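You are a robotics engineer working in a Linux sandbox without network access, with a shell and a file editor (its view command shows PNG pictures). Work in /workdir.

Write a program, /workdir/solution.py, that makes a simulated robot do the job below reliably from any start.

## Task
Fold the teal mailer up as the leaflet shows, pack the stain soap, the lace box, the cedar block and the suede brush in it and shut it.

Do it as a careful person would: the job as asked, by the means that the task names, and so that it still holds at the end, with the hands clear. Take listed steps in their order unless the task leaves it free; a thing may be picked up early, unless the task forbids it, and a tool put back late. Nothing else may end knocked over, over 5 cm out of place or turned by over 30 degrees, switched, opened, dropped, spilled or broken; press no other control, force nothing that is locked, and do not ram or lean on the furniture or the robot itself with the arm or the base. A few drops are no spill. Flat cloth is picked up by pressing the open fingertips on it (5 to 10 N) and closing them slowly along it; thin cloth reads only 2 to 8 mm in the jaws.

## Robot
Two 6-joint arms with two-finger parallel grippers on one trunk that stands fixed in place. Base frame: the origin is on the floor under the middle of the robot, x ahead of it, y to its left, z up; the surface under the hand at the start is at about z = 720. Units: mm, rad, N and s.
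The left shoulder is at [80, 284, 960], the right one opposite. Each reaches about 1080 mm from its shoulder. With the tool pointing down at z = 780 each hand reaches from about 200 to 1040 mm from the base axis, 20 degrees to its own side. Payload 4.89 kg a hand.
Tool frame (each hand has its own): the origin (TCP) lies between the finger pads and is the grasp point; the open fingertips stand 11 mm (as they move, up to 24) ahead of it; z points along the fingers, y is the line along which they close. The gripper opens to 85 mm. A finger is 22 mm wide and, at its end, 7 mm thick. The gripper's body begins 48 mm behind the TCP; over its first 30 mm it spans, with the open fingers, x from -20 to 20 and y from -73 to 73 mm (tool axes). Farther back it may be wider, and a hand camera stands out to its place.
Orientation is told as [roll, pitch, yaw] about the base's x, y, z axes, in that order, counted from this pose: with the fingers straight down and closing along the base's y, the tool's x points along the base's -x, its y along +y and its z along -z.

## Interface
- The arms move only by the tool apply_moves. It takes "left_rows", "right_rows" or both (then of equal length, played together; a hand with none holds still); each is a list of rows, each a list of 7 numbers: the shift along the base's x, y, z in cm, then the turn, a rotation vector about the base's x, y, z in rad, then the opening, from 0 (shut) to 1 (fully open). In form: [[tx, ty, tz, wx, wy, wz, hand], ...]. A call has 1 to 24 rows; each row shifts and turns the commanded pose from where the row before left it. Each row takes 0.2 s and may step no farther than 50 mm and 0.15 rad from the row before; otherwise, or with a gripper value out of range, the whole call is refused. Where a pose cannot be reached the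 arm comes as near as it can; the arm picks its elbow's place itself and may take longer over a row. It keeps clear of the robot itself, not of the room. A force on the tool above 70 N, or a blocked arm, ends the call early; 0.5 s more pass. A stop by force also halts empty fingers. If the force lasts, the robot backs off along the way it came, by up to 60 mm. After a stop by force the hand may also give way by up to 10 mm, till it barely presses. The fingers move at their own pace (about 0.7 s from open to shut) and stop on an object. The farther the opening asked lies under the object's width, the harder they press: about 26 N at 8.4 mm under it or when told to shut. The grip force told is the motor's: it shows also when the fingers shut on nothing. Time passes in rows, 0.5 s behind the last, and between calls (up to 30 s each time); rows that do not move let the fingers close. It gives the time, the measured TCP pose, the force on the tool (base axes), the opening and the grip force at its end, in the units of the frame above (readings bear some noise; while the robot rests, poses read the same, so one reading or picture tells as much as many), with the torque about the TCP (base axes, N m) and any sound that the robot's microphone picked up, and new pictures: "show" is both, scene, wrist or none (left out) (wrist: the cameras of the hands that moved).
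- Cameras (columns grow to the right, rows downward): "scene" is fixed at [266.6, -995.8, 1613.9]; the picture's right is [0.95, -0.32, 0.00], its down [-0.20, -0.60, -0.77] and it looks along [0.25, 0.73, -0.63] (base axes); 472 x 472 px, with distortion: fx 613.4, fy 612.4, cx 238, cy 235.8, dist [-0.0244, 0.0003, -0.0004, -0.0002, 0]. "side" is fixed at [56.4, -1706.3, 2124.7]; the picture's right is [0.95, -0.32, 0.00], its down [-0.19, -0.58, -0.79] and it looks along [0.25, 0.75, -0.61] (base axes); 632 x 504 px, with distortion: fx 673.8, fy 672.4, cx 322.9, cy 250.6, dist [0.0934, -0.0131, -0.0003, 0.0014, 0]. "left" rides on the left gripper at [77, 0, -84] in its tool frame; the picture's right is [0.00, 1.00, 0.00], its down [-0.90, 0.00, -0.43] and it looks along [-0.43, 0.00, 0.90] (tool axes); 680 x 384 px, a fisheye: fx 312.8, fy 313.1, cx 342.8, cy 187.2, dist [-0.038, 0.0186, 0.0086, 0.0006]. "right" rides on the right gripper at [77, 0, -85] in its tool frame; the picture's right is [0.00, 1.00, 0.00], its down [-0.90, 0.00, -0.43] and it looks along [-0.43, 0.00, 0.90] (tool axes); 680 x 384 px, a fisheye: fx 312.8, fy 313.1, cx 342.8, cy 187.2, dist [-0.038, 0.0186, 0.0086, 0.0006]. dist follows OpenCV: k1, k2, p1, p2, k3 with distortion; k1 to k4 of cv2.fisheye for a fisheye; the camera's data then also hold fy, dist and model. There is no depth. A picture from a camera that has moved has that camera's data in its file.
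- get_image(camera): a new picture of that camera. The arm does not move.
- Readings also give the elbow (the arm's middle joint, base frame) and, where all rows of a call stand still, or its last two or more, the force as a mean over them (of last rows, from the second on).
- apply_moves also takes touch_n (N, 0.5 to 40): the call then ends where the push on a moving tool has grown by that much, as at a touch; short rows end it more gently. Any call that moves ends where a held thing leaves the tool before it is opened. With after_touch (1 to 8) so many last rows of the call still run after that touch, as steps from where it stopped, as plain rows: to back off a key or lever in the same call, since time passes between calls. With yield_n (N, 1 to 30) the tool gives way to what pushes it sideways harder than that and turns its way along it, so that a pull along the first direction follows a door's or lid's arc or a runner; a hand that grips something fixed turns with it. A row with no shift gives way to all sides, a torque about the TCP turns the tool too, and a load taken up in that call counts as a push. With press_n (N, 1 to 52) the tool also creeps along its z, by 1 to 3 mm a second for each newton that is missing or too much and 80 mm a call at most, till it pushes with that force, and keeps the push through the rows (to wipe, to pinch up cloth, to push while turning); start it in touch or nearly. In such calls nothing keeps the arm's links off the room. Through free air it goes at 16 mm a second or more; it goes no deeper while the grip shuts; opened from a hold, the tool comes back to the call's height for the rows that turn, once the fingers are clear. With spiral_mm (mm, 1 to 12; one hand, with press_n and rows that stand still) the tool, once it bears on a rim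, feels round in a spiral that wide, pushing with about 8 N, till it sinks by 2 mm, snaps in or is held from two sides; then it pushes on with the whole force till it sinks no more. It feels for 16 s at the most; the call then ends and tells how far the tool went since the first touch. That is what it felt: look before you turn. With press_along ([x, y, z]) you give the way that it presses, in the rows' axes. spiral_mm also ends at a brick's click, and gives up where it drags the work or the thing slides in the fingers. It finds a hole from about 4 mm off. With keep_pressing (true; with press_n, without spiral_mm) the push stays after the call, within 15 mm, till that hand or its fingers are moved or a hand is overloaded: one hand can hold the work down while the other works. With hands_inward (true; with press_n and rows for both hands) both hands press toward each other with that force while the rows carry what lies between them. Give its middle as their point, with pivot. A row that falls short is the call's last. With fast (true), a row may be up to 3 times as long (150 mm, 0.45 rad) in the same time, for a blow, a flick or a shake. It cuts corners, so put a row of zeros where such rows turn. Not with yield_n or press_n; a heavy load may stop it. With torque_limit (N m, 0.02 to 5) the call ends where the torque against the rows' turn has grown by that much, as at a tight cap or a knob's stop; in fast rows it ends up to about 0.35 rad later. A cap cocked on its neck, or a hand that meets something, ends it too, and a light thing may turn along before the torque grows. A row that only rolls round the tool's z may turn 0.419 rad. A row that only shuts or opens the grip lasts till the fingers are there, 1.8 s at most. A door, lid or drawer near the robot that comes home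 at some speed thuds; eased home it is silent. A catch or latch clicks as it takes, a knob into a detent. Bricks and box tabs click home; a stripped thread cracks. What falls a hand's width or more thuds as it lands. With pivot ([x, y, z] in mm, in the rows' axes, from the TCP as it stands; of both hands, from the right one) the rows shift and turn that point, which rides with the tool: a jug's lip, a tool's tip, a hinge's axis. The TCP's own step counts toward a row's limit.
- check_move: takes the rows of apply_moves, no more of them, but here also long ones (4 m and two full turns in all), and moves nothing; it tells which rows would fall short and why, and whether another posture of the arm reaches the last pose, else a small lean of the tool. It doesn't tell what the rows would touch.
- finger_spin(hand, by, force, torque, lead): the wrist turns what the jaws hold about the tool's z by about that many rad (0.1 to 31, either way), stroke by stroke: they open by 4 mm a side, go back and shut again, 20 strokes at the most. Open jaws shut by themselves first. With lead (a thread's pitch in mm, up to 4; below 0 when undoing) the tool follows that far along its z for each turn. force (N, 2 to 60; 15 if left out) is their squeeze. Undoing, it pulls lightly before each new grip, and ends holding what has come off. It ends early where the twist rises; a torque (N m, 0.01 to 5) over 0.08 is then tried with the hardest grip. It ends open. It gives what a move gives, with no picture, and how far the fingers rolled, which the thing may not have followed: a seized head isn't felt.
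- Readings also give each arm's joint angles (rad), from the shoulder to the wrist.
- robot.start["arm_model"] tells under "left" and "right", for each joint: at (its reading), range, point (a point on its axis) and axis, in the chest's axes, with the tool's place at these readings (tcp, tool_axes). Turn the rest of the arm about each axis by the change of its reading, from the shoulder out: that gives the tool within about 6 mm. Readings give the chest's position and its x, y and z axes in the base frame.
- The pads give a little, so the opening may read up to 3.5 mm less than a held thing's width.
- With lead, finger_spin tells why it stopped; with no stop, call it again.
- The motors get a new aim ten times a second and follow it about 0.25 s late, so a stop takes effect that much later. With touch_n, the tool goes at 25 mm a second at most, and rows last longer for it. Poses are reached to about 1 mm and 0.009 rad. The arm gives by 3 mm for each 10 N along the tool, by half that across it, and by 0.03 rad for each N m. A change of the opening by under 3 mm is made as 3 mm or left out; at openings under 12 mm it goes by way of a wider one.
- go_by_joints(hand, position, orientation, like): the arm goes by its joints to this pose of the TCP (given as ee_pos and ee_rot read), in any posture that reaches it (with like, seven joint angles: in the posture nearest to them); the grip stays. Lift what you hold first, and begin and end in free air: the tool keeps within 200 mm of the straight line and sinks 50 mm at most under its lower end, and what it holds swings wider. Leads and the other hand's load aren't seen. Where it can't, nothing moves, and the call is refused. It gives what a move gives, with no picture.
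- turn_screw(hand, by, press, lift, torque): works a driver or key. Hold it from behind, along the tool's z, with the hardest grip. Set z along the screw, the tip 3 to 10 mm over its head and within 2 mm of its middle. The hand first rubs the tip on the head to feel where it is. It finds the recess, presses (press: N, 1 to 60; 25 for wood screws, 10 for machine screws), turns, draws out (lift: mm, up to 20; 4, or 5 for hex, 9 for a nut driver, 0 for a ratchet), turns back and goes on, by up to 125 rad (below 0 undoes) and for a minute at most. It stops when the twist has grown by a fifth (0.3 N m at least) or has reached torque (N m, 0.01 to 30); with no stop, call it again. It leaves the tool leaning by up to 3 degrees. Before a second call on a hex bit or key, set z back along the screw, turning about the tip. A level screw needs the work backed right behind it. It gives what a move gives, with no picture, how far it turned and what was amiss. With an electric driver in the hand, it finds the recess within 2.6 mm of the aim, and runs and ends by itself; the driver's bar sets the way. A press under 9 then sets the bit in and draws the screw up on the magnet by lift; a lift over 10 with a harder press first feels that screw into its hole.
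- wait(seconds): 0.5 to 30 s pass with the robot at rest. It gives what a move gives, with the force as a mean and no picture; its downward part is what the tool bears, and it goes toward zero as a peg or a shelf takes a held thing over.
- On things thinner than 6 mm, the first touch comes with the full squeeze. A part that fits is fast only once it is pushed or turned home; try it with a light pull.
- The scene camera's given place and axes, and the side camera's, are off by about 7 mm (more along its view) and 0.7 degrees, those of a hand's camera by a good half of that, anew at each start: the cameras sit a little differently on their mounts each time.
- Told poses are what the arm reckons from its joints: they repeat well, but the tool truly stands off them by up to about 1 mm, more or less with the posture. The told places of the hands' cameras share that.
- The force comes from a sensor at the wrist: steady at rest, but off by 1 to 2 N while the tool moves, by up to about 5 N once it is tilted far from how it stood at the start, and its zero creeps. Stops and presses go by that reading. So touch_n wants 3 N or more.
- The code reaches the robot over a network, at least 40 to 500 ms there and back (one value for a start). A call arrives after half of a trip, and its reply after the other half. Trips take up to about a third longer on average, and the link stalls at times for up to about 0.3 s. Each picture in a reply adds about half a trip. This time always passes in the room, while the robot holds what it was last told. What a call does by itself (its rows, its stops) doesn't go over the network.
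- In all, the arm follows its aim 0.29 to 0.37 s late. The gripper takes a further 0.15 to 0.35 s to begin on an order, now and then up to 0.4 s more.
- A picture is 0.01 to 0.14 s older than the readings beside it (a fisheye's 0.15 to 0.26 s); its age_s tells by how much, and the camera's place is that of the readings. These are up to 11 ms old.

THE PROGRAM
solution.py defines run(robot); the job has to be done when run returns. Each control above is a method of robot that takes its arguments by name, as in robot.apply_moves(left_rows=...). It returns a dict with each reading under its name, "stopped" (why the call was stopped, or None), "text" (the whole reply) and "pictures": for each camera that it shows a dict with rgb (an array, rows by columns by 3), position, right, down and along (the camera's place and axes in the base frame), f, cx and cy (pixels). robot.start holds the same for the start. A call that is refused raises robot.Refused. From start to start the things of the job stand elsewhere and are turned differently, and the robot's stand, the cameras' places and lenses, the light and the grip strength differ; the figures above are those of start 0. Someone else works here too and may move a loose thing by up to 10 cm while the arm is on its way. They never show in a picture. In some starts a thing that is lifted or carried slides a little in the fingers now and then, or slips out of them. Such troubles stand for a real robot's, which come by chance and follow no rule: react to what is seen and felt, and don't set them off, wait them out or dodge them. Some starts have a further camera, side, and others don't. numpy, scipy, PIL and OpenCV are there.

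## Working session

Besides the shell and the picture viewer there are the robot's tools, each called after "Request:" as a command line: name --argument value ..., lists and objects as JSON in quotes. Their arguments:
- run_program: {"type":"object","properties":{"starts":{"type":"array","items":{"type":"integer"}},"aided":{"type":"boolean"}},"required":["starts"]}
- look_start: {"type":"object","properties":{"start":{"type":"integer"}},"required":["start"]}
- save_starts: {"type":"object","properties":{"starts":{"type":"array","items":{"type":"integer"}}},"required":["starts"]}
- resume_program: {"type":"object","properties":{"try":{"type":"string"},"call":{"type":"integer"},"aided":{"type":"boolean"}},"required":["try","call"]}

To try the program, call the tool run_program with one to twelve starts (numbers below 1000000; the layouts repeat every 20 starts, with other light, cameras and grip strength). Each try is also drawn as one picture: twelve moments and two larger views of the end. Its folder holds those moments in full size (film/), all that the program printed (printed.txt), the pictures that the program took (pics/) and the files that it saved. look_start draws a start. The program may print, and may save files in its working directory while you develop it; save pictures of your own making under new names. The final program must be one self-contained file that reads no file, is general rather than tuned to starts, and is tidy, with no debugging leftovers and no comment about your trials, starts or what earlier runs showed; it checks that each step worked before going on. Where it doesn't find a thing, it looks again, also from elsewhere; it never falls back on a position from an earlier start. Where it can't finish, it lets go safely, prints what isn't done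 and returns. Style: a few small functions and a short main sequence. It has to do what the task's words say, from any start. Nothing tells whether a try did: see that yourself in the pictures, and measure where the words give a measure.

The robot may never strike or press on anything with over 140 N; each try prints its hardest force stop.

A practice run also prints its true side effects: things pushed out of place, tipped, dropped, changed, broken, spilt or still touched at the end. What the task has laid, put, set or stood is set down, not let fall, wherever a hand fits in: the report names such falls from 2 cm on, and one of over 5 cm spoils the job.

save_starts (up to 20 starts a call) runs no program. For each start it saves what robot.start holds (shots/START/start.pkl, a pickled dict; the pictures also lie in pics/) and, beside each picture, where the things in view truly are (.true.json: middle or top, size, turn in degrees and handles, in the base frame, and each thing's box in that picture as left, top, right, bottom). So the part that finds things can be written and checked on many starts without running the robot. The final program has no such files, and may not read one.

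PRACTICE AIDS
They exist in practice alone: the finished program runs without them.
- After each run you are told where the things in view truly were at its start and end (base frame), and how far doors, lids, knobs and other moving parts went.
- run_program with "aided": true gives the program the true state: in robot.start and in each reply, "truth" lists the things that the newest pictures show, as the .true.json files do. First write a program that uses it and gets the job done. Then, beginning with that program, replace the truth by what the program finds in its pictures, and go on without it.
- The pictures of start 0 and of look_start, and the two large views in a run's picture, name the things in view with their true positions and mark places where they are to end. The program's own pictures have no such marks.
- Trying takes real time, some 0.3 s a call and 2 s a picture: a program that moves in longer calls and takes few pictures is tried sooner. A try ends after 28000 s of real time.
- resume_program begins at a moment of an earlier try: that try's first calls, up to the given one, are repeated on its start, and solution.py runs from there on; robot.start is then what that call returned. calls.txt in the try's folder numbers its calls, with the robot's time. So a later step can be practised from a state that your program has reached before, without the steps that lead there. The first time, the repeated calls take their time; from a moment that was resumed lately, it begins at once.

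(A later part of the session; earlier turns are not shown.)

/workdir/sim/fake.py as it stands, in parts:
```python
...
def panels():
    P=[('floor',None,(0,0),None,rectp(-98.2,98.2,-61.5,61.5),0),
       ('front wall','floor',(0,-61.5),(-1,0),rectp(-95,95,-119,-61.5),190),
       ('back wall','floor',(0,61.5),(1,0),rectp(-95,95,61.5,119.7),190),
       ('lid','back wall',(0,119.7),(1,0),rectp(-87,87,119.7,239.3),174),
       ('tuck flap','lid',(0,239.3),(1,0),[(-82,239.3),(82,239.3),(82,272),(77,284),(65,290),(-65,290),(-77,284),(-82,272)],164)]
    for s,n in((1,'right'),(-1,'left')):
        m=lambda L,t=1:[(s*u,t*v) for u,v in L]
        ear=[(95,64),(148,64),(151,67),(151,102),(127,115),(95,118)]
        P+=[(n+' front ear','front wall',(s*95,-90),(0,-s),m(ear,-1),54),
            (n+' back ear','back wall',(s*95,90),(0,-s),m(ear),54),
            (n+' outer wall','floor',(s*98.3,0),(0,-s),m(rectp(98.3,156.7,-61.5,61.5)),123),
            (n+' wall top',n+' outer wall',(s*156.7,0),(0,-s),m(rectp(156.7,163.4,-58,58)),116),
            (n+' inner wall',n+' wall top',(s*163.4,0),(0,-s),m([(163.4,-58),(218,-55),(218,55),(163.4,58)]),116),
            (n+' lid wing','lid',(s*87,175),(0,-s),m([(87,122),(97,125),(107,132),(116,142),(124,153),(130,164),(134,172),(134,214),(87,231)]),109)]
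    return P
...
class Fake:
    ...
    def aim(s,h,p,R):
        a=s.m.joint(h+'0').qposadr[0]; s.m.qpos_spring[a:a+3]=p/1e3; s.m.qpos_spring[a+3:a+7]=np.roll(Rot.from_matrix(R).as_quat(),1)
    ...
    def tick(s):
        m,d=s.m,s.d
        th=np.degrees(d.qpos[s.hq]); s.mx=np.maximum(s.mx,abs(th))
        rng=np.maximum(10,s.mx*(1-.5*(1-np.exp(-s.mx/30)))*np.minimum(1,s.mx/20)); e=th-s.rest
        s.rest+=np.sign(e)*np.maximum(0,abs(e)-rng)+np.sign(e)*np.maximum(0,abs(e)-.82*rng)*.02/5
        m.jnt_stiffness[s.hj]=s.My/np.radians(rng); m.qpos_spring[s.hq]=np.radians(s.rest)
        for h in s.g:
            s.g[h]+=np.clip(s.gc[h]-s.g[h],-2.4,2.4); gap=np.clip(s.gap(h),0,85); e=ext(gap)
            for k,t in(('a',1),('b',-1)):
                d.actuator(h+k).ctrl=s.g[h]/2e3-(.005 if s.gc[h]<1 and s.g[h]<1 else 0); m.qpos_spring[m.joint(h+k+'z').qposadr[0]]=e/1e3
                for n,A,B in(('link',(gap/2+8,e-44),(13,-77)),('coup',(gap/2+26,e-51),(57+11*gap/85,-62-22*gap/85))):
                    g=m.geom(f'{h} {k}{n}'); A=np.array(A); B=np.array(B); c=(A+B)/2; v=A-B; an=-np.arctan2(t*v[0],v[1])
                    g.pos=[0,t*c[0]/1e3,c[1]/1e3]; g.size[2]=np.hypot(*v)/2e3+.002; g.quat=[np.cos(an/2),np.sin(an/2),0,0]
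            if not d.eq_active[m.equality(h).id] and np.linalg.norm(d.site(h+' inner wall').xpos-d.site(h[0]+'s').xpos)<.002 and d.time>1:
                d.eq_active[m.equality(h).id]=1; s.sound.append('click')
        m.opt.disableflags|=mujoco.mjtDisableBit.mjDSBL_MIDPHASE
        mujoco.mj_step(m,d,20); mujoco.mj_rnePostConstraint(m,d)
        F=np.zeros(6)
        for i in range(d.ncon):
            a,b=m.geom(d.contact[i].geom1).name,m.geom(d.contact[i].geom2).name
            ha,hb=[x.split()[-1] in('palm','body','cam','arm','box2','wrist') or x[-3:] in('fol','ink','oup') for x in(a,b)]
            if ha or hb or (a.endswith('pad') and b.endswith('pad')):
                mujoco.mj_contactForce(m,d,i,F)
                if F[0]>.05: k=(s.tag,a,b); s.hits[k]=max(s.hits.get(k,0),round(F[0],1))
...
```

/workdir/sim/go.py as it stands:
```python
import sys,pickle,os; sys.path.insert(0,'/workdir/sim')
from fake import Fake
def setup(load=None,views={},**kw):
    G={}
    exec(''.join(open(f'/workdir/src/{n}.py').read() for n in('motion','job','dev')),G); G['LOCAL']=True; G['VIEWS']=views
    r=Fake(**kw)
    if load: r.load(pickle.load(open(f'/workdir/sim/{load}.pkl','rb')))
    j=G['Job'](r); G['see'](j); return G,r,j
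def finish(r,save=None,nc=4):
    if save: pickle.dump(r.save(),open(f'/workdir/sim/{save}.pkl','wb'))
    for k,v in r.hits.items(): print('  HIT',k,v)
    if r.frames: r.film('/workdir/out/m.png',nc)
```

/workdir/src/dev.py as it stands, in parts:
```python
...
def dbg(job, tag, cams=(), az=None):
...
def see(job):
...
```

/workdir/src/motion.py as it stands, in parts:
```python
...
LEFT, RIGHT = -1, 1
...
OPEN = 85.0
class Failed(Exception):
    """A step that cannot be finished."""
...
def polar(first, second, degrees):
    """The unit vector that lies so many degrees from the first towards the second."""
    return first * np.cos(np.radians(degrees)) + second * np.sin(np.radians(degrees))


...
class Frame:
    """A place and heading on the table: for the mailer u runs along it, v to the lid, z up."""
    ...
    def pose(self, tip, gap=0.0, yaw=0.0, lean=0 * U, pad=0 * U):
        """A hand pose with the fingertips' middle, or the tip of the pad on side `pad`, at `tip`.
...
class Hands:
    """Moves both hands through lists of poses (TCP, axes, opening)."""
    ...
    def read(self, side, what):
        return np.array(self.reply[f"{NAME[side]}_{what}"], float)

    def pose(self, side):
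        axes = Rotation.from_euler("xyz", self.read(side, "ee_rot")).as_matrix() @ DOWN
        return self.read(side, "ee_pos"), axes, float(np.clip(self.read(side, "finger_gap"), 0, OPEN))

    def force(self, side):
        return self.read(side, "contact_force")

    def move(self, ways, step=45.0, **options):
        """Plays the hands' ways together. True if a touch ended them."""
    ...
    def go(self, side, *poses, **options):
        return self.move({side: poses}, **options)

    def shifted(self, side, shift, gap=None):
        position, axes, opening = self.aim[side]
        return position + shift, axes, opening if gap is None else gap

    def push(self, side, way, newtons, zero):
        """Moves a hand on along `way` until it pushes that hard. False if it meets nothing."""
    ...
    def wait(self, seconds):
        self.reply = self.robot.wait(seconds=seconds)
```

View /workdir/out/m.png

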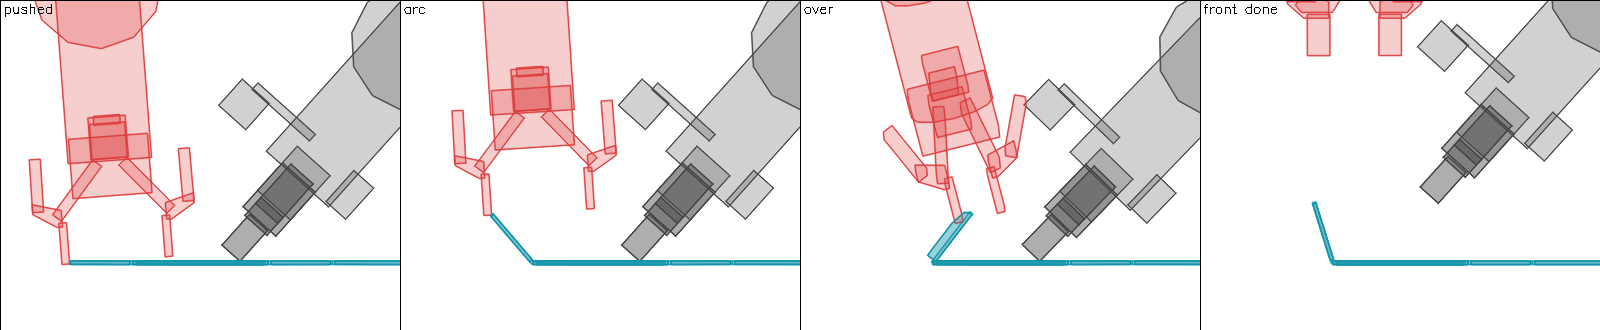

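```bash
cd /workdir && cat > src/job.py <<'E'


def above(pose, height):
    return pose[0] + height * Z, pose[1], pose[2]


def chain(start, out, *links):
    """The end of a row of panels, each given as (length, fold angle), that lay flat along `out`."""
    angles = np.cumsum([angle for _, angle in links])
    return start + sum(length * polar(out, Z, angle) for (length, _), angle in zip(links, angles))


def between(*keys, count=6):
    """Evenly spread steps from each key to the next."""
    return np.vstack([keys[0]] + [np.linspace(a, b, count + 1)[1:] for a, b in zip(keys, keys[1:])])


class Job:
    def __init__(self, robot):
        self.hands = Hands(robot)
        self.box = None

    def rest(self, side):
        """Where a hand waits, beside and above the mailer."""
        return self.box.pose(side * 230 * U - 40 * V + 190 * Z, OPEN, side * 45)

    def pin(self, side, pose, newtons):
        """Presses the mailer on the table with the fingertips."""
        hands = self.hands
        hands.go(side, above(pose, 6))
        zero = hands.force(side)
        hands.go(side, above(pose, -0.2 * newtons), step=6)
        if not hands.push(side, -Z, newtons, zero):
            raise Failed("no hold on the mailer")

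    def peel(self, side, grip, hinge, out, length, yaw, upto):
        """Butts a finger pad against a flat panel's edge and swings the panel up by friction."""
        hands, box = self.hands, self.box

        def pad(reach, height, angle=0):
            return box.pose(hinge * [1, 1, 0] + height * Z + reach * polar(out, Z, angle), OPEN, yaw, 5 * out, out)

        hands.move({side: [pad(length + 9, 80), pad(length + 9, 6)], -side: [above(grip, 80), above(grip, 6)]})
        zero = hands.force(side)
        if not hands.go(side, pad(length + 9, -8), touch_n=4):
            raise Failed("no table beside the mailer")
        low = (hands.aim[side][0] - pad(0, 0)[0])[2] - 0.8
        self.pin(-side, grip, 32)
        hands.go(side, pad(length + 9, low), pad(length - 3, low), step=5)
        if not hands.push(side, box.axes @ -out, 17, zero):
            raise Failed("the finger missed the panel's edge")
        dbg(self, 'pushed')
        radius = (hands.aim[side][0] - pad(0, 0)[0]) @ box.axes @ out
        hands.go(side, *[pad(np.interp(a, [30, 70], [radius, length - 4]), low, a) for a in range(5, upto + 1, 5)])
        dbg(self, 'arc')
        hands.go(side, pad(length + 2, 4, upto - 15), pad(length + 15, 4, 35), step=15)
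        dbg(self, 'peeled')

    def front_wall(self):
        hands, box = self.hands, self.box
        grip, hinge = box.pose(28 * V + 10 * Z, OPEN, 0, 42 * V), np.array([30, -61.5, 1.5])
        self.peel(RIGHT, grip, hinge, -V, 57.5, 90, 65)

        def finger(point):
            return box.pose(point - 7 * V, 0, 90, -12 * V + 10 * U)

        hands.go(RIGHT, finger(hinge - 72 * V + 40 * Z), finger(hinge - 68 * V + 6 * Z), step=12)
        hands.go(RIGHT, *[finger(chain(hinge, -V, (58, a)) - 15 * Z) for a in range(20, 81, 10)],
                 *[finger(chain(hinge, -V, (45, a), (3, -90))) for a in range(90, 139, 8)])
        dbg(self, 'over')
        hands.wait(10)
        dbg(self, 'held')
        hands.go(RIGHT, *[finger(chain(hinge, -V, (47, a), (3, -90))) for a in (120, 100, 80, 60)], finger(hinge - 30 * V + 90 * Z))
        dbg(self, 'front done')

    def back_wall(self):
        hands, box = self.hands, self.box
        grip, hinge = box.pose(15 * V + 7 * Z, OPEN, 0, -22 * V), np.array([25, 61.5, 1.5])
        hands.move({RIGHT: [self.rest(RIGHT)], LEFT: [hands.shifted(LEFT, 80 * Z)]})
        self.peel(RIGHT, grip, hinge + 177.8 * V, V, 50.7, 90, 60)

        def finger(point, lean=8):
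            return box.pose(point + 7 * V, 0, 90, lean * V + 15 * U)

        hands.go(RIGHT, finger(hinge + 242 * V + 40 * Z), finger(hinge + 238 * V + 6 * Z), step=12)
        dbg(self, 'behind')
        hands.go(RIGHT, *[finger(chain(hinge, V, (177.8, a), (50.7, b)) - 15 * Z, 8 + a / 5)
                          for a, b in between((0, 25), (0, 50), (35, 50), (75, 30), count=5)])
        dbg(self, 'raised')
        hands.go(RIGHT, finger(hinge + 150 * V + 170 * Z), finger(hinge + 215 * V + 130 * Z))
        dbg(self, 'let go')
        grip = box.pose(-185 * U + 7 * Z, OPEN, -90, -22 * U)
        hands.go(LEFT, hands.shifted(LEFT, 80 * Z), above(grip, 80), above(grip, 6))
        self.pin(LEFT, grip, 25)
        hands.go(RIGHT, *[finger(chain(hinge, V, (225, a)) - 20 * Z, 20) for a in range(30, 81, 10)],
                 *[finger(chain(hinge, V, (r, a), (3, -90)), 25) for r, a in between((200, 90), (110, 100), (100, 142))])
        dbg(self, 'over')
        hands.wait(10)
        dbg(self, 'held')
        hands.go(RIGHT, *[finger(chain(hinge, V, (110, a), (3, -90)), 25 + max(0, 100 - a) / 2) for a in (130, 115, 100, 85, 70, 60)])
        dbg(self, 'back done')
E
cat > sim/t1.py <<'E'
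from go import *
G,r,j=setup(views={k:[(90,0,(0,80,110),.85)] for k in('arc','over','front done','behind','raised','let go','back done')})
try: j.front_wall(); j.back_wall()
finally: finish(r,'s1',5)
E
cd sim && python3 t1.py
```

```text
pushed     t=9 |l [ 0 28 10] F[-0.2  1.6 32.2] g85 |r [ 30 -75   4] F[ -0.1 -17.6   1.9] g85 |box [0.1 0.8] 0.2 tilt 0 
arc        t=12 |l [ 0 28 10] F[-0.3  3.3 32.1] g85 |r [ 30 -44  55] F[  0.4 -10.1  12.6] g85 |box [0.2 1.4] 0.3 tilt 0 FW=62
peeled     t=13 |l [ 0 28 10] F[-0.2  2.5 32.2] g85 |r [ 30 -79  49] F[0. 0. 0.] g85 |box [0.2 1.3] 0.3 tilt 0 FW=28
over       t=19 |l [ 0 28 10] F[-0.   1.4 32.2] g85 |r [ 30 -39  38] F[ -0.6 -11.1  13.3] g0 |box [0.2 1.4] 0.3 tilt 0 FW=127 LFE=-5 RFE=-5
held       t=29 |l [ 0 28 10] F[-0.2  2.7 32.1] g85 |r [ 30 -39  37] F[  0.3 -11.4   9.5] g0 |box [0.3 2.3] 0.5 tilt 0 FW=126 LFE=-5 RFE=-5
front done t=30 |l [ 0 28 10] F[-0.1  2.  32.2] g85 |r [ 30 -99  92] F[0. 0. 0.] g0 |box [0.3 2.3] 0.5 tilt 0 FW=72
pushed     t=39 |l [ 0 14  7] F[-0.3 -2.3 30.6] g85 |r [ 25 248   4] F[ 1.2 16.7  1.9] g85 |box [0.2 1. ] 0.4 tilt 0 FW=72 TF=-1
arc        t=42 |l [ 0 14  7] F[-0.7 -5.7 30.5] g85 |r [ 25 223  47] F[ 0.2 10.5 11.1] g85 |box [ 0.  -0.1] 0.4 tilt 0 FW=72 TF=58
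peeled     t=43 |l [ 0 14  7] F[-0.5 -4.7 30.5] g85 |r [ 25 250  46] F[0. 0. 0.] g85 |box [ 0.1 -0.1] 0.4 tilt 0 FW=72 TF=25
behind     t=46 |l [ 0 14  7] F[-0.3 -3.  30.6] g85 |r [ 25 307   8] F[0. 0. 0.] g0 |box [ 0.1 -0. ] 0.4 tilt 0 FW=72 TF=25
raised     t=49 |l [ 0 14  7] F[-0.2 -1.7 30.6] g85 |r [ 25 101 207] F[ 0.   0.9 -0.2] g0 |box [0.1 0. ] 0.4 tilt 0 BW=56 FW=72 LID=26 TF=32
let go     t=51 |l [ 0 15  7] F[-0.2 -1.2 30.6] g85 |r [ 24 284 131] F[0. 0. 0.] g0 |box [0.1 0. ] 0.4 tilt 0 BW=19 FW=72 LID=8 TF=25
over       t=61 |l [-185    0    7] F[ 0.2  0.3 27.9] g85 |r [ 25 -10  67] F[ 0.8 -4.   4.1] g0 |box [-0.2  0.6] 0.6 tilt 0 BW=31 FW=72 LID=121 TF=92
held       t=71 |l [-186    0    7] F[ 0.1  0.2 27.9] g85 |r [25 -9 66] F[ 0.2 -2.8  2.7] g0 |box [-0.2  5. ] 1.8 tilt 0 BW=32 FW=72 LID=120 TF=86
back done  t=73 |l [-185    0    7] F[ 0.3  0.2 27.9] g85 |r [ 25 127 102] F[-3.2  5.3 25.2] g0 |box [-0.1  5. ] 1.8 tilt 0 FW=72 LID=75 TF=143
  HIT ('held', 'tuck flap', 'right bfol') 22.9
```

View /workdir/out/m.png

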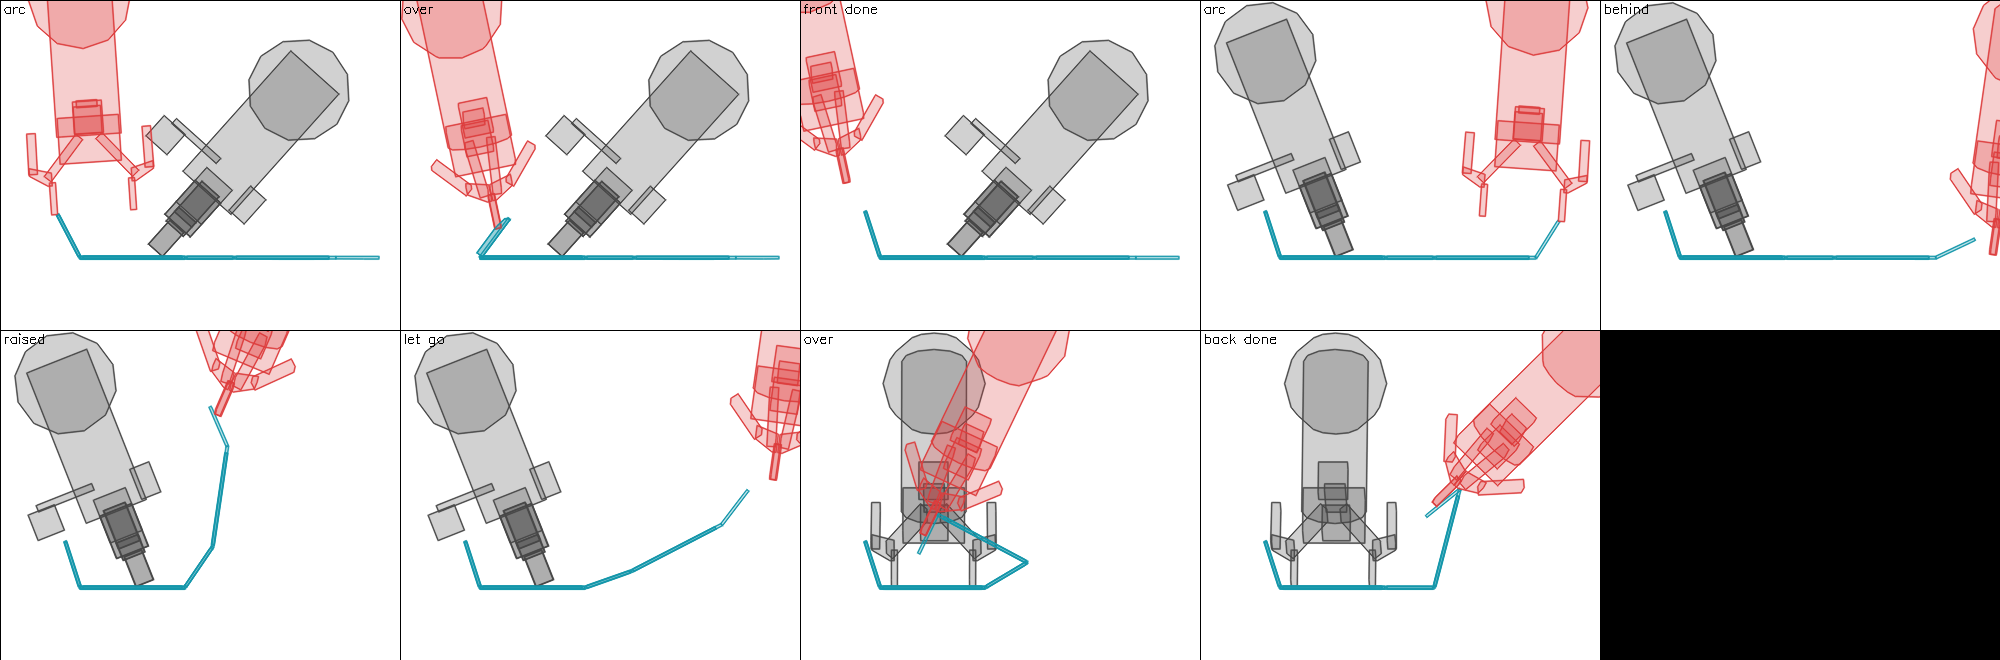

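```bash
cd /workdir && sed -i 's/ear=\[(95,64),(148,64),(151,67)/ear=[(95,65.1),(148,65.1),(151,67)/; s/(1-.5\*(1-np.exp(-s.mx\/30)))/(1-.53*(1-np.exp(-s.mx\/28)))/; s/abs(e)-.82\*rng/abs(e)-.87*rng/' sim/fake.py && python3 - <<'E'
s=open('/workdir/src/job.py').read()
i=s.index('    def back_wall')
s=s[:i]+'''    def back_wall(self):
        hands, box = self.hands, self.box
        grip, hinge = box.pose(15 * V - 30 * U + 7 * Z, OPEN, 0, -22 * V), np.array([-40, 61.5, 1.5])
        hands.move({RIGHT: [self.rest(RIGHT)], LEFT: [hands.shifted(LEFT, 80 * Z)]})
        self.peel(RIGHT, grip, hinge + 177.8 * V, V, 50.7, 90, 70)

        def finger(point, lean=8):
            return box.pose(point + 7 * V, 0, 90, lean * V + 10 * U)

        grip = box.pose(-178 * U + 7 * Z, OPEN, -90, -22 * U)
        hands.move({LEFT: [hands.shifted(LEFT, 80 * Z), above(grip, 80), above(grip, 6)],
                    RIGHT: [finger(hinge + 240 * V + 50 * Z), finger(hinge + 236 * V + 10 * Z)]})
        self.pin(LEFT, grip, 30)
        dbg(self, 'behind')
        way = []
        for wall, lid, tuck in between((0, 0, 20), (0, 0, 48), (30, 8, 42), (80, 10, 40), (138, 14, 42), count=6):
            edge = chain(hinge, V, (58.2, wall), (119.6, lid), (50.7, tuck))
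            way.append(finger(edge - 16 * polar(V, Z, max(90, wall + lid + tuck)), min(25, 8 + wall / 4)))
        for k in range(6, 25, 6):
            hands.go(RIGHT, *way[k - 6:k + 1])
            dbg(self, 'over')
        hands.wait(10)
        dbg(self, 'held')
        hands.go(RIGHT, *[above(pose, 5 * i) for i, pose in enumerate(way[:14:-1])])
        dbg(self, 'back done')
'''
open('/workdir/src/job.py','w').write(s)
E
cd sim && python3 t1.py
```

```text
pushed     t=9 |l [ 0 28 10] F[-0.2  1.5 32.2] g85 |r [ 30 -75   4] F[ -0.1 -17.6   1.9] g85 |box [0.1 0.8] 0.2 tilt 0 
arc        t=12 |l [ 0 28 10] F[-0.3  3.3 32.1] g85 |r [ 30 -44  55] F[  0.4 -10.1  12.6] g85 |box [0.2 1.4] 0.3 tilt 0 FW=62
peeled     t=13 |l [ 0 28 10] F[-0.2  2.5 32.2] g85 |r [ 30 -79  49] F[0. 0. 0.] g85 |box [0.2 1.3] 0.3 tilt 0 FW=30
over       t=19 |l [ 0 28 10] F[-0.   1.2 32.2] g85 |r [ 30 -37  35] F[-0.2 -1.2  5.1] g0 |box [0.2 1.3] 0.3 tilt 0 FW=131
held       t=29 |l [ 0 28 10] F[-0.   0.8 32.2] g85 |r [ 30 -37  35] F[ 0.  -2.8  2.6] g0 |box [0.2 1.5] 0.4 tilt 0 FW=131
front done t=30 |l [ 0 28 10] F[-0.   0.6 32.2] g85 |r [ 30 -99  92] F[0. 0. 0.] g0 |box [0.2 1.5] 0.4 tilt 0 FW=76
pushed     t=40 |l [-30  15   7] F[ 0.   0.4 30.6] g85 |r [-40 248   4] F[ 0.5 15.9  1.9] g85 |box [0.2 1.2] 0.4 tilt 0 FW=76 TF=-1
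arc        t=43 |l [-30  14   7] F[ 0.  -5.2 30.5] g85 |r [-40 215  51] F[-0.2  8.4 12.4] g85 |box [ 0.3 -0.2] 0.4 tilt 0 FW=76 TF=67
peeled     t=44 |l [-30  14   7] F[ 0.  -4.2 30.5] g85 |r [-40 250  46] F[0. 0. 0.] g85 |box [ 0.3 -0.2] 0.4 tilt 0 FW=76 TF=33
behind     t=50 |l [-178    0    7] F[ 1.6  0.7 29.3] g85 |r [-40 304  12] F[0. 0. 0.] g0 |box [0.2 0.2] 0.4 tilt 0 FW=76 TF=33
over       t=52 |l [-178    0    7] F[ 0.6  0.1 29.2] g85 |r [-40 281  24] F[0.3 2.3 0.9] g0 |box [0.1 0.1] 0.4 tilt 0 FW=76 TF=41
over       t=54 |l [-178    0    7] F[ 0.1 -0.2 29.2] g85 |r [-40 222 138] F[ 0.3  1.2 -0.3] g0 |box [ 0.1 -0. ] 0.4 tilt 0 BW=27 FW=76 LID=9 TF=44
over       t=56 |l [-178    0    7] F[-0.  -0.2 29.2] g85 |r [-40  56 206] F[0.8 0.8 1.5] g0 |box [ 0.  -0.2] 0.4 tilt 0 BW=75 FW=76 LID=14 TF=47
over       t=58 |l [-178    0    7] F[-0.1 -0.  29.2] g85 |r [ -40 -114   88] F[ 0.6 -0.6  1.2] g0 |box [ 0.  -0.2] 0.3 tilt 0 BW=122 FW=76 LID=36 TF=43
held       t=68 |l [-178    0    7] F[-0.   0.  29.2] g85 |r [ -40 -114   88] F[ 0.  -0.5  1.1] g0 |box [ 0.  -0.1] 0.4 tilt 0 BW=122 FW=76 LID=37 TF=41
back done  t=70 |l [-178    0    7] F[-0.   0.  29.2] g85 |r [-40 145 235] F[0. 0. 0.] g0 |box [ 0.  -0.1] 0.4 tilt 0 BW=69 FW=76 LID=17 TF=33
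```

View /workdir/out/m.png

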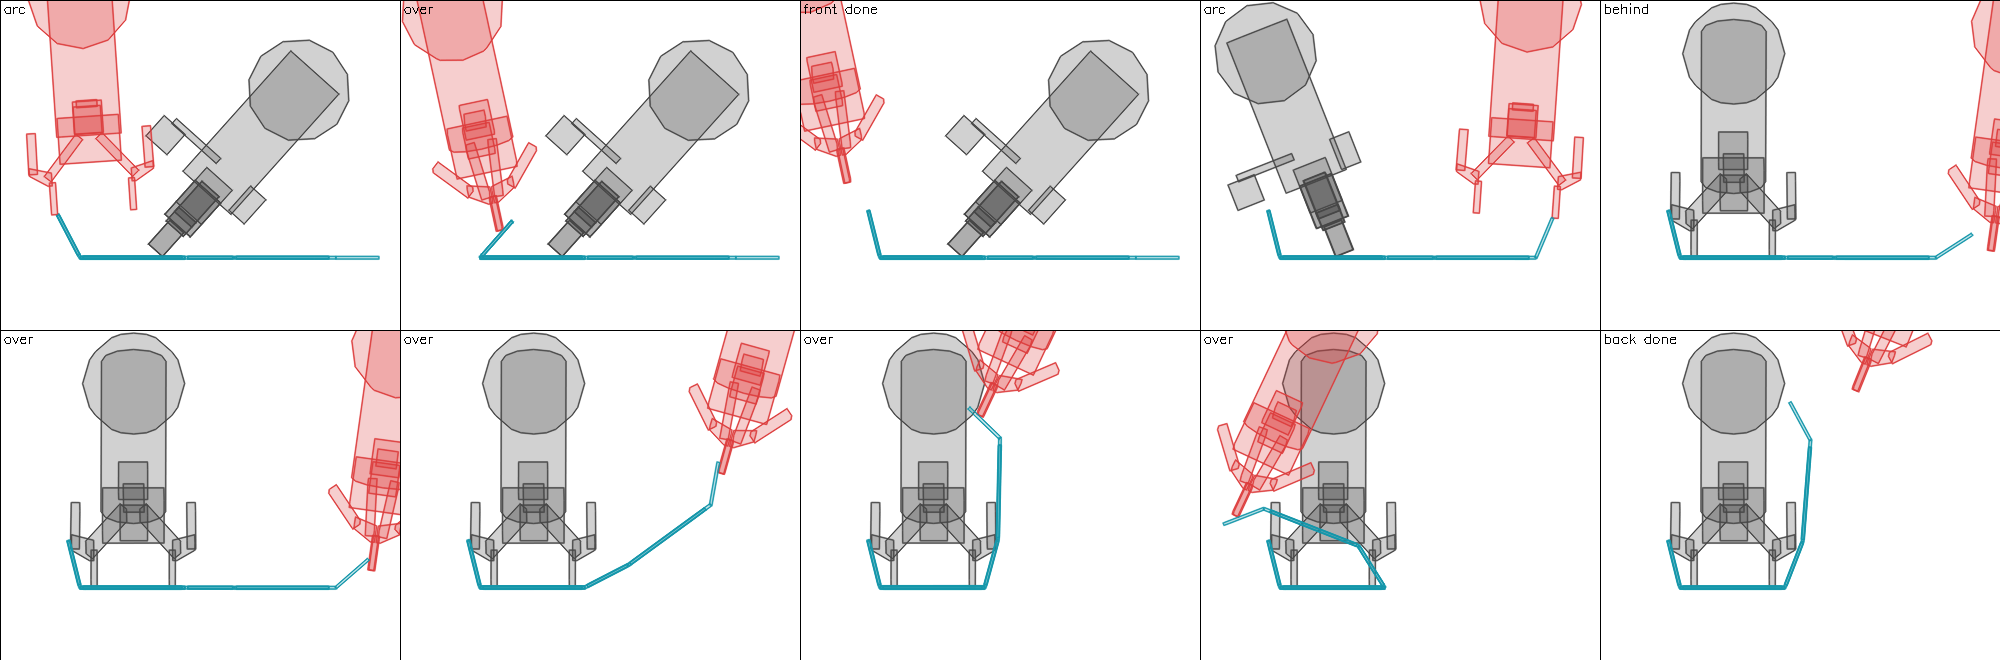

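```bash
cd /workdir && python3 - <<'E'
s=open('/workdir/src/job.py').read()
i=s.index('        way = []\n        for wall, lid')
s=s[:i]+'''        way = []
        for wall, lid, tuck in between((0, 0, 20), (0, 0, 48), (30, 8, 42), (70, 10, 40), (110, 10, 40), count=5):
            edge = chain(hinge, V, (58.2, wall), (119.6, lid), (50.7, tuck))
            way.append(finger(edge - 16 * polar(V, Z, max(90, wall + lid + tuck)), min(25, 8 + wall / 4)))
        hands.go(RIGHT, *way)
        dbg(self, 'raised')
        hands.go(RIGHT, finger(hinge + 40 * V + 235 * Z, 25), finger(hinge + 170 * V + 190 * Z, 30), finger(hinge + 130 * V + 90 * Z, 50))
        dbg(self, 'let go')
        way = [finger(chain(hinge + 20 * U, V, (46, a), (4, -90)) - 5 * V + 3 * Z, 50) for a in range(34, 139, 8)]
        hands.go(RIGHT, *way)
        dbg(self, 'over')
        hands.wait(10)
        dbg(self, 'held')
        hands.go(RIGHT, *way[:2:-2], finger(hinge + 80 * V + 60 * U + 70 * Z, 45), box.pose(200 * U + 100 * V + 120 * Z, 0, 90, 20 * U))
        dbg(self, 'back done')

    def floor_grip(self, side):
        """A hold on the floor that leaves the far side free."""
        return self.box.pose(side * 20 * U + 8 * Z, 20, side * 90, side * 25 * U)

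    def ears(self, side):
        hands, box = self.hands, self.box
        out, grip = side * U, self.floor_grip(-side)
        hands.move({side: [hands.shifted(side, 60 * Z), box.pose(150 * out - 100 * V + 100 * Z, 0, 0, 15 * out)],
                    -side: [hands.shifted(-side, 100 * Z), above(grip, 90), above(grip, 6)]})
        self.pin(-side, grip, 25)
        for end in (-1, 1):
            hinge, inward = 95 * out + end * 65 * V + 24 * Z, -end * V

            def finger(angle, radius=40):
                face = polar(out, inward, angle - 90)
                half = 7 * abs(face @ U) + 11 * abs(face @ V)
                return box.pose(hinge + radius * polar(out, inward, angle) + (half + 1) * face, 0, 0,
                                12 * face + 15 * out)

            way = [finger(a) for a in range(-15, 181, 15)]
            hands.go(side, above(way[0], 60) if end < 0 else box.pose(185 * out + 0 * V + 60 * Z, 0, 0, 20 * out), *([] if end < 0 else [box.pose(185 * out + 95 * V + 30 * Z, 0, 0, 20 * out)]), *way)
            dbg(self, 'ear')
            hands.wait(3)
            hands.go(side, *way[-2:5:-2], above(finger(75, 55), 10))
            dbg(self, 'ear done')

    def side_wall(self, side):
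        hands, box = self.hands, self.box
        out = side * U
        base = 98.3 * out + 1.5 * Z
        self.peel(side, self.floor_grip(-side), base + 61.7 * out, out, 58, 0, 70)

        def finger(point, gap, lean=8):
            return box.pose(point, gap, 0, lean * out, -out)

        hands.go(side, finger(base + 140 * out + 45 * Z, 0), finger(base + 133 * out + 8 * Z, 0))
        way = []
        for wall, top, gap in between((0, 20, 0), (0, 48, 0), (45, 50, 20), (90, 55, 55), count=5):
            edge = chain(base, out, (58.4, wall), (6.7, top / 2), (54.6, top / 2))
            way.append(finger(edge - 16 * polar(out, Z, max(90, wall + top)) + 8 * out, gap))
        hands.go(side, *way)
        dbg(self, 'raised')
        for keys in (((62, 95, 55), (53, 80, 55), (48, 64, 55), (48, 45, 52), (55, 28, 45)), ((65, 22, 35), (75, 18, 25), (85, 16, 15), (90, 16, 10), (95, 16, 0), (95, 16, 0))):
            hands.go(side, *[finger(u * out + z * Z, gap, 8 * (z > 40)) for u, z, gap in keys], step=8)
            dbg(self, 'roll')
        hands.go(side, finger(85 * out + 16 * Z, 20, 0), finger(85 * out + 16 * Z, 20, 0), finger(85 * out + 90 * Z, 20, 0))
        dbg(self, 'side done')
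'''
open('/workdir/src/job.py','w').write(s)
E
cat > sim/t2.py <<'E'
from go import *
G,r,j=setup('s1',views={'ear':[(0,90,(0,0,0),1)],'ear done':[(0,90,(0,0,0),1)]})
try: j.ears(1); j.ears(-1)
finally: finish(r,'s2',4)
E
cd sim && python3 t1.py | tail -8; cp ../out/m.png ../out/m2.png; python3 t2.py
```

```text
peeled     t=44 |l [-30  14   7] F[ 0.  -4.2 30.5] g85 |r [-40 250  46] F[0. 0. 0.] g85 |box [ 0.3 -0.2] 0.4 tilt 0 FW=76 TF=33
behind     t=50 |l [-178    0    7] F[ 1.6  0.7 29.3] g85 |r [-40 304  12] F[0. 0. 0.] g0 |box [0.2 0.2] 0.4 tilt 0 FW=76 TF=33
raised     t=55 |l [-178    0    7] F[ 0.  -0.  29.2] g85 |r [-40 -43 173] F[ 1.1 -0.   1.7] g0 |box [ 0.1 -0. ] 0.4 tilt 0 BW=96 FW=76 LID=26 TF=44
let go     t=57 |l [-178    0    7] F[-0.  -0.  29.2] g85 |r [-40 198  91] F[0. 0. 0.] g0 |box [ 0.1 -0. ] 0.4 tilt 0 BW=46 FW=76 LID=9 TF=33
over       t=61 |l [-178   -1    7] F[-0.2 -0.6 29.2] g85 |r [-20  32  39] F[1.6 2.8 1.6] g0 |box [-0.  -2.1] -0.2 tilt 0 BW=130 FW=76 LID=12 TF=33
held       t=71 |l [-178    0    7] F[-0.  -0.1 29.2] g85 |r [-20  32  39] F[0.2 1.9 2.2] g0 |box [-0.1 -3. ] -0.5 tilt 0 BW=129 FW=76 LID=12 TF=33
back done  t=74 |l [-178    0    7] F[-0.  -0.  29.2] g85 |r [200 100 120] F[0. 0. 0.] g0 |box [-0.1 -3.2] -0.5 tilt 0 BW=73 FW=76 LID=10 TF=33
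  HIT ('let go', 'lid', 'right acoup') 0.5
ear        t=84 |l [-20   0   7] F[-0.2  0.9 44.2] g20 |r [ 55 -53  24] F[ 0.4  1.3 -0.2] g0 |box [ 0. -0.] 0.0 tilt 0 BW=73 FW=65 LID=10 RFE=171 TF=33
ear done   t=88 |l [-20   0   7] F[-0.1  0.2 44.2] g20 |r [120 -15  34] F[0. 0. 0.] g0 |box [ 0.  -0.1] 0.0 tilt 0 BW=73 FW=76 LID=10 RFE=96 TF=33
ear        t=93 |l [-21   0   7] F[-9.5 -0.5 44.1] g20 |r [55 53 24] F[ 2.9 -1.3 -1.2] g0 |box [-7.6  2.7] 6.0 tilt 0 BW=62 FW=76 LID=8 RBE=151 RFE=96 RLW=96 TF=33
ear done   t=97 |l [-20   0   7] F[-4.3 -0.2 44.2] g20 |r [120  15  34] F[0. 0. 0.] g0 |box [-7.3  2.8] 6.0 tilt 0 BW=73 FW=76 LID=10 RBE=84 RFE=96 RLW=52 TF=33
  HIT ('ear done', 'right acoup', 'right lid wing') 33.6
  HIT ('ear done', 'lid', 'left acoup') 2.3
  HIT ('ear done', 'right box2', 'right lid wing') 2.3
  HIT ('ear', 'right box2', 'right lid wing') 2.1Traceback (most recent call last):
  File "/workdir/sim/t2.py", line 3, in <module>
    try: j.ears(1); j.ears(-1)
                    ~~~~~~^^^^
  File "<string>", line 235, in ears
  File "<string>", line 93, in go
  File "<string>", line 88, in move
Failed: force
```

View /workdir/out/m.png

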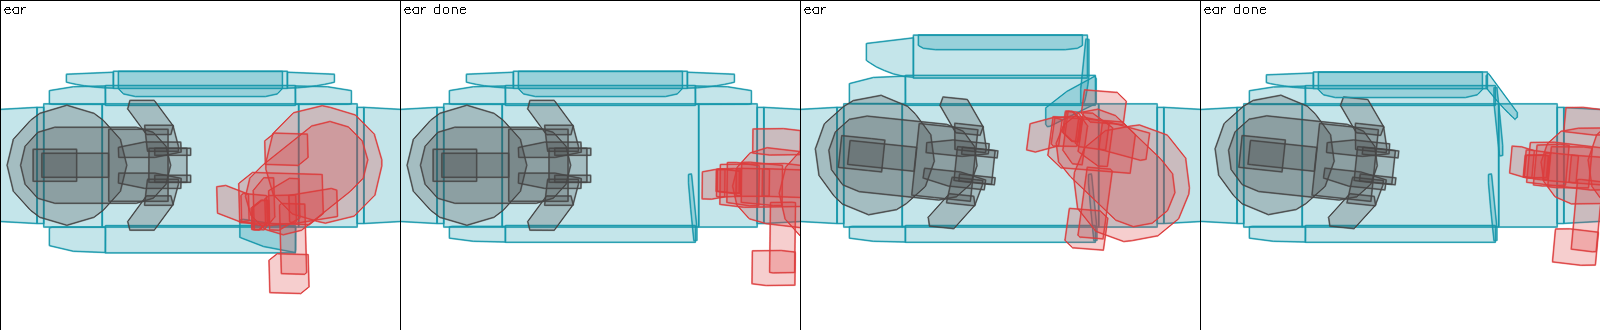

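```bash
cd /workdir && python3 - <<'E'
s=open('/workdir/src/job.py').read()
i=s.index('    def floor_grip'); k=s.index('    def side_wall')
s=s[:i]+'''    def floor_grip(self, side):
        """A hold on the floor that leaves the far side free."""
        return self.box.pose(side * 20 * U - 5 * V + 8 * Z, 20, side * 90, side * 25 * U)

    def ears(self, side):
        hands, box = self.hands, self.box
        out, grip = side * U, self.floor_grip(-side)
        hands.move({side: [hands.shifted(side, 70 * Z, 0), box.pose(190 * out - 40 * V + 90 * Z, 0, side * 90, 40 * out)],
                    -side: [hands.shifted(-side, 90 * Z + box.axes @ -V * 15, 20), above(grip, 90), above(grip, 6)]})
        self.pin(-side, grip, 25)
        for end in (-1, 1):
            hinge, inward = 95 * out + end * 65 * V + 22 * Z, -end * V

            def finger(angle, radius=40):
                face = polar(out, inward, angle - 90)
                clear = 8 * abs(face @ U) + 7 * abs(face @ V) + 1
                return box.pose(hinge + radius * polar(out, inward, angle) + clear * face, 0, side * 90,
                                40 * out + 28 * max(0, face @ inward) * inward)

            way = [finger(a) for a in range(-15, 181, 15)]
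            hands.go(side, finger(20, 85), finger(-10, 85), *way)
            dbg(self, 'ear')
            hands.wait(2)
            hands.go(side, *way[-2:5:-2], finger(55, 60))
            dbg(self, 'ear done')

'''+s[k:]
s=s.replace("above(pose, -0.2 * newtons)","above(pose, -0.13 * newtons)")
open('/workdir/src/job.py','w').write(s)
E
cat > sim/t3.py <<'E'
from go import *
G,r,j=setup('s2',views={k:[(0,0,(-70,0,80),1.2)] for k in('arc','raised','roll','side done')})
try: j.side_wall(-1); j.side_wall(1)
finally: finish(r,'s3',5)
E
cd sim && python3 t2.py && python3 t3.py
```

```text
ear        t=82 |l [-20  -5   7] F[-0.2  0.8 38.3] g20 |r [ 55 -57  22] F[ 0.2  1.9 -0.3] g0 |box [0.4 0.1] -0.0 tilt 0 BW=73 FW=66 LID=10 RFE=173 TF=33
ear done   t=86 |l [-20  -5   7] F[-0.1  0.3 38.3] g20 |r [139 -23  22] F[0. 0. 0.] g0 |box [0.4 0. ] -0.0 tilt 0 BW=73 FW=76 LID=10 RFE=96 TF=33
ear        t=90 |l [-20  -5   7] F[-0.2  0.1 38.3] g20 |r [55 57 22] F[ 0.1 -1.9  0.1] g0 |box [ 0.3 -0. ] -0.0 tilt 0 BW=61 FW=78 LID=10 RBE=170 RFE=105 TF=33
ear done   t=94 |l [-20  -5   7] F[-0.1  0.1 38.3] g20 |r [139  23  22] F[0. 0. 0.] g0 |box [0.4 0. ] -0.0 tilt 0 BW=73 FW=76 LID=10 RBE=94 RFE=96 TF=33
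ear        t=103 |l [-55 -56  13] F[-0.2  2.  -0.4] g0 |r [20 -5  7] F[-0.8 -0.7 25.3] g20 |box [0.3 0. ] -0.1 tilt 0 BW=73 FW=71 LFE=178 LID=10 RBE=94 RFE=96 TF=33
ear done   t=107 |l [-139  -22   14] F[0. 0. 0.] g0 |r [20 -5  7] F[-0.4 -0.4 25.3] g20 |box [0.4 0. ] -0.1 tilt 0 BW=73 FW=76 LFE=99 LID=10 RBE=94 RFE=96 TF=33
ear        t=111 |l [-55  57  12] F[-0.6 -5.9 -5.7] g0 |r [21 -4  7] F[ 1.8  3.2 25.3] g20 |box [0.9 1.1] -0.7 tilt 0 BW=56 FW=77 LBE=174 LFE=108 LID=10 RBE=94 RFE=96 TF=33
ear done   t=115 |l [-139   23   14] F[0. 0. 0.] g0 |r [20 -4  7] F[ 0.8  1.6 25.3] g20 |box [0.8 1.1] -0.8 tilt 0 BW=73 FW=76 LBE=97 LFE=99 LID=10 RBE=94 RFE=96 TF=33
  HIT ('ear done', 'lid', 'left acoup') 0.8
  HIT ('ear done', 'right acoup', 'right front ear') 0.5
  HIT ('ear', 'right acoup', 'right front ear') 6.0
  HIT ('ear done', 'lid', 'right bcoup') 0.9
  HIT ('ear done', 'left bcoup', 'left front ear') 0.3
  HIT ('ear', 'left bcoup', 'left front ear') 0.3
pushed     t=124 |l [-174    0    4] F[-16.8   0.5   2.2] g85 |r [20 -5  7] F[ 2.  -2.1 32.8] g20 |box [ 0.  -0.2] -0.0 tilt 0 BW=73 FW=76 LBE=97 LFE=99 LIW=-4 LOW=3 LWT=-3 LID=10 RBE=94 RFE=96 TF=33
arc        t=127 |l [-137    0   57] F[-5.1  0.2  9. ] g85 |r [20 -5  7] F[ 3.5 -1.1 32.8] g20 |box [ 0.6 -0.2] 0.0 tilt 0 BW=73 FW=76 LBE=97 LFE=99 LIW=67 LWT=5 LID=10 RBE=94 RFE=96 TF=33
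peeled     t=129 |l [-177    0   49] F[0. 0. 0.] g85 |r [20 -5  7] F[ 2.7 -0.9 32.8] g20 |box [ 0.6 -0.1] 0.0 tilt 0 BW=73 FW=76 LBE=97 LFE=99 LIW=33 LID=10 RBE=94 RFE=96 TF=33
raised     t=133 |l [-99   0  85] F[-0.6  0.1  1.9] g55 |r [20 -5  7] F[ 1.2 -0.3 32.8] g20 |box [ 0.5 -0.1] 0.0 tilt 0 BW=73 FW=76 LBE=97 LFE=99 LIW=67 LOW=76 LWT=11 LID=10 RBE=94 RFE=96 TF=33
roll       t=136 |l [-77   0  30] F[ 0.3 -0.   4.6] g45 |r [20 -5  7] F[ 0.7 -0.1 32.8] g20 |box [ 0.5 -0.1] 0.0 tilt 0 BW=74 FW=76 LBE=95 LFE=96 LIW=96 LOW=92 LWT=38 LID=10 RBE=94 RFE=96 TF=33
roll       t=138 |l [-89   0  21] F[28.8 -0.1 15.1] g26 |r [17 -5  7] F[-12.9   0.1  32.9] g20 |box [-2.7 -0.1] 0.1 tilt 0 BW=76 FW=77 LBE=89 LFE=89 LIW=115 LOW=89 LWT=41 LID=10 RBE=94 RFE=96 TF=33
side done  t=139 |l [-95   0  91] F[-0.1 -0.   0. ] g20 |r [17 -5  7] F[-12.7  -0.3  33. ] g20 |box [-3.5 -0.2] 0.2 tilt 0 BW=73 FW=76 LBE=97 LFE=99 LIW=64 LOW=52 LWT=19 LID=10 RBE=94 RFE=96 TF=33
  HIT ('side done', 'right bcoup', 'right back ear') 0.2
  HIT ('side done', 'right back ear', 'right bfol') 0.4
  HIT ('side done', 'left alink', 'left inner wall') 1.0
  HIT ('side done', 'left palm', 'left inner wall') 1.0
  HIT ('side done', 'left front ear', 'left bfol') 66.5
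  HIT ('side done', 'left back ear', 'left afol') 3.9Traceback (most recent call last):
  File "/workdir/sim/t3.py", line 3, in <module>
    try: j.side_wall(-1); j.side_wall(1)
                          ~~~~~~~~~~~^^^
  File "<string>", line 245, in side_wall
  File "<string>", line 157, in peel
  File "<string>", line 141, in pin
  File "<string>", line 93, in go
  File "<string>", line 88, in move
Failed: force
```

View /workdir/out/m.png

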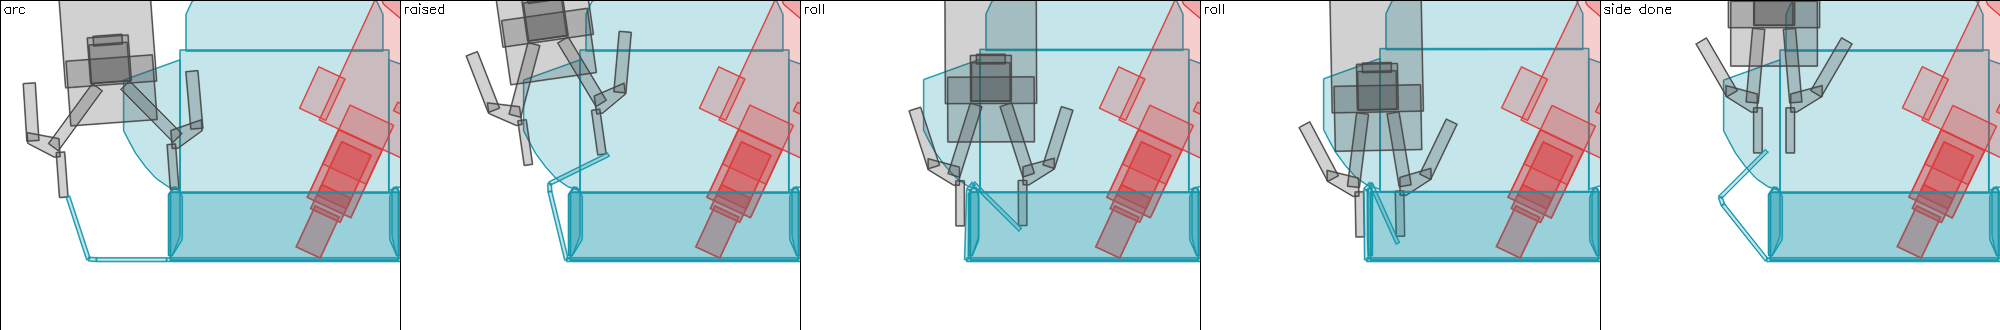

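```bash
cd /workdir && python3 - <<'E'
s=open('/workdir/src/job.py').read()
s=s.replace('''    def front_wall(self):''','''    def slide(self, side, grip_at, *frames):
        """Drags the mailer, held by grip_at(frame), through the frames."""
        self.hands.go(side, above(grip_at(self.box), 60), above(grip_at(self.box), 6))
        self.pin(side, grip_at(self.box), 14)
        sunk = (self.hands.aim[side][0] - grip_at(self.box)[0])[2]
        self.hands.go(side, *[above(grip_at(frame), sunk) for frame in frames], step=12)
        self.box = frames[-1]
        self.hands.go(side, above(grip_at(self.box), 60))

    def front_wall(self):''')
s=s.replace("OPEN, yaw, 5 * out, out)","64, yaw, 7 * out, out)")
s=s.replace("for a in range(90, 139, 8)])","for a in range(90, 143, 4)])").replace("for a in range(34, 139, 8)]","for a in range(34, 147, 8)]")
open('/workdir/src/job.py','w').write(s)
E
cat > mk <<'E'
#!/bin/bash
cat src/motion.py src/job.py src/dev.py exp/$1.py > solution.py; python3 -m py_compile solution.py
E
cat > exp/f1.py <<'E'
DBG={'front done':['right'],'raised':['scene'],'back done':['scene'],'ear done':['scene']}
def run(robot):
    j=Job(robot); see(j); h=j.hands
    j.front_wall()
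    h.move({RIGHT:[j.rest(RIGHT)],LEFT:[h.shifted(LEFT,70*Z)]})
    see(j)
    j.slide(LEFT,lambda f:f.pose(3*Z,OPEN,0),Frame([410,-80,720],-90))
    h.go(LEFT,j.rest(LEFT)); see(j); dbg(j,'slid')
    j.back_wall()
    h.go(LEFT,h.shifted(LEFT,70*Z)); see(j)
    j.ears(1); j.ears(-1)
    h.move({RIGHT:[h.shifted(RIGHT,70*Z)],LEFT:[h.shifted(LEFT,70*Z)]})
    dbg(j,'end',('scene','side','left','right'))
E
./mk f1
```

```text
(no output)
```

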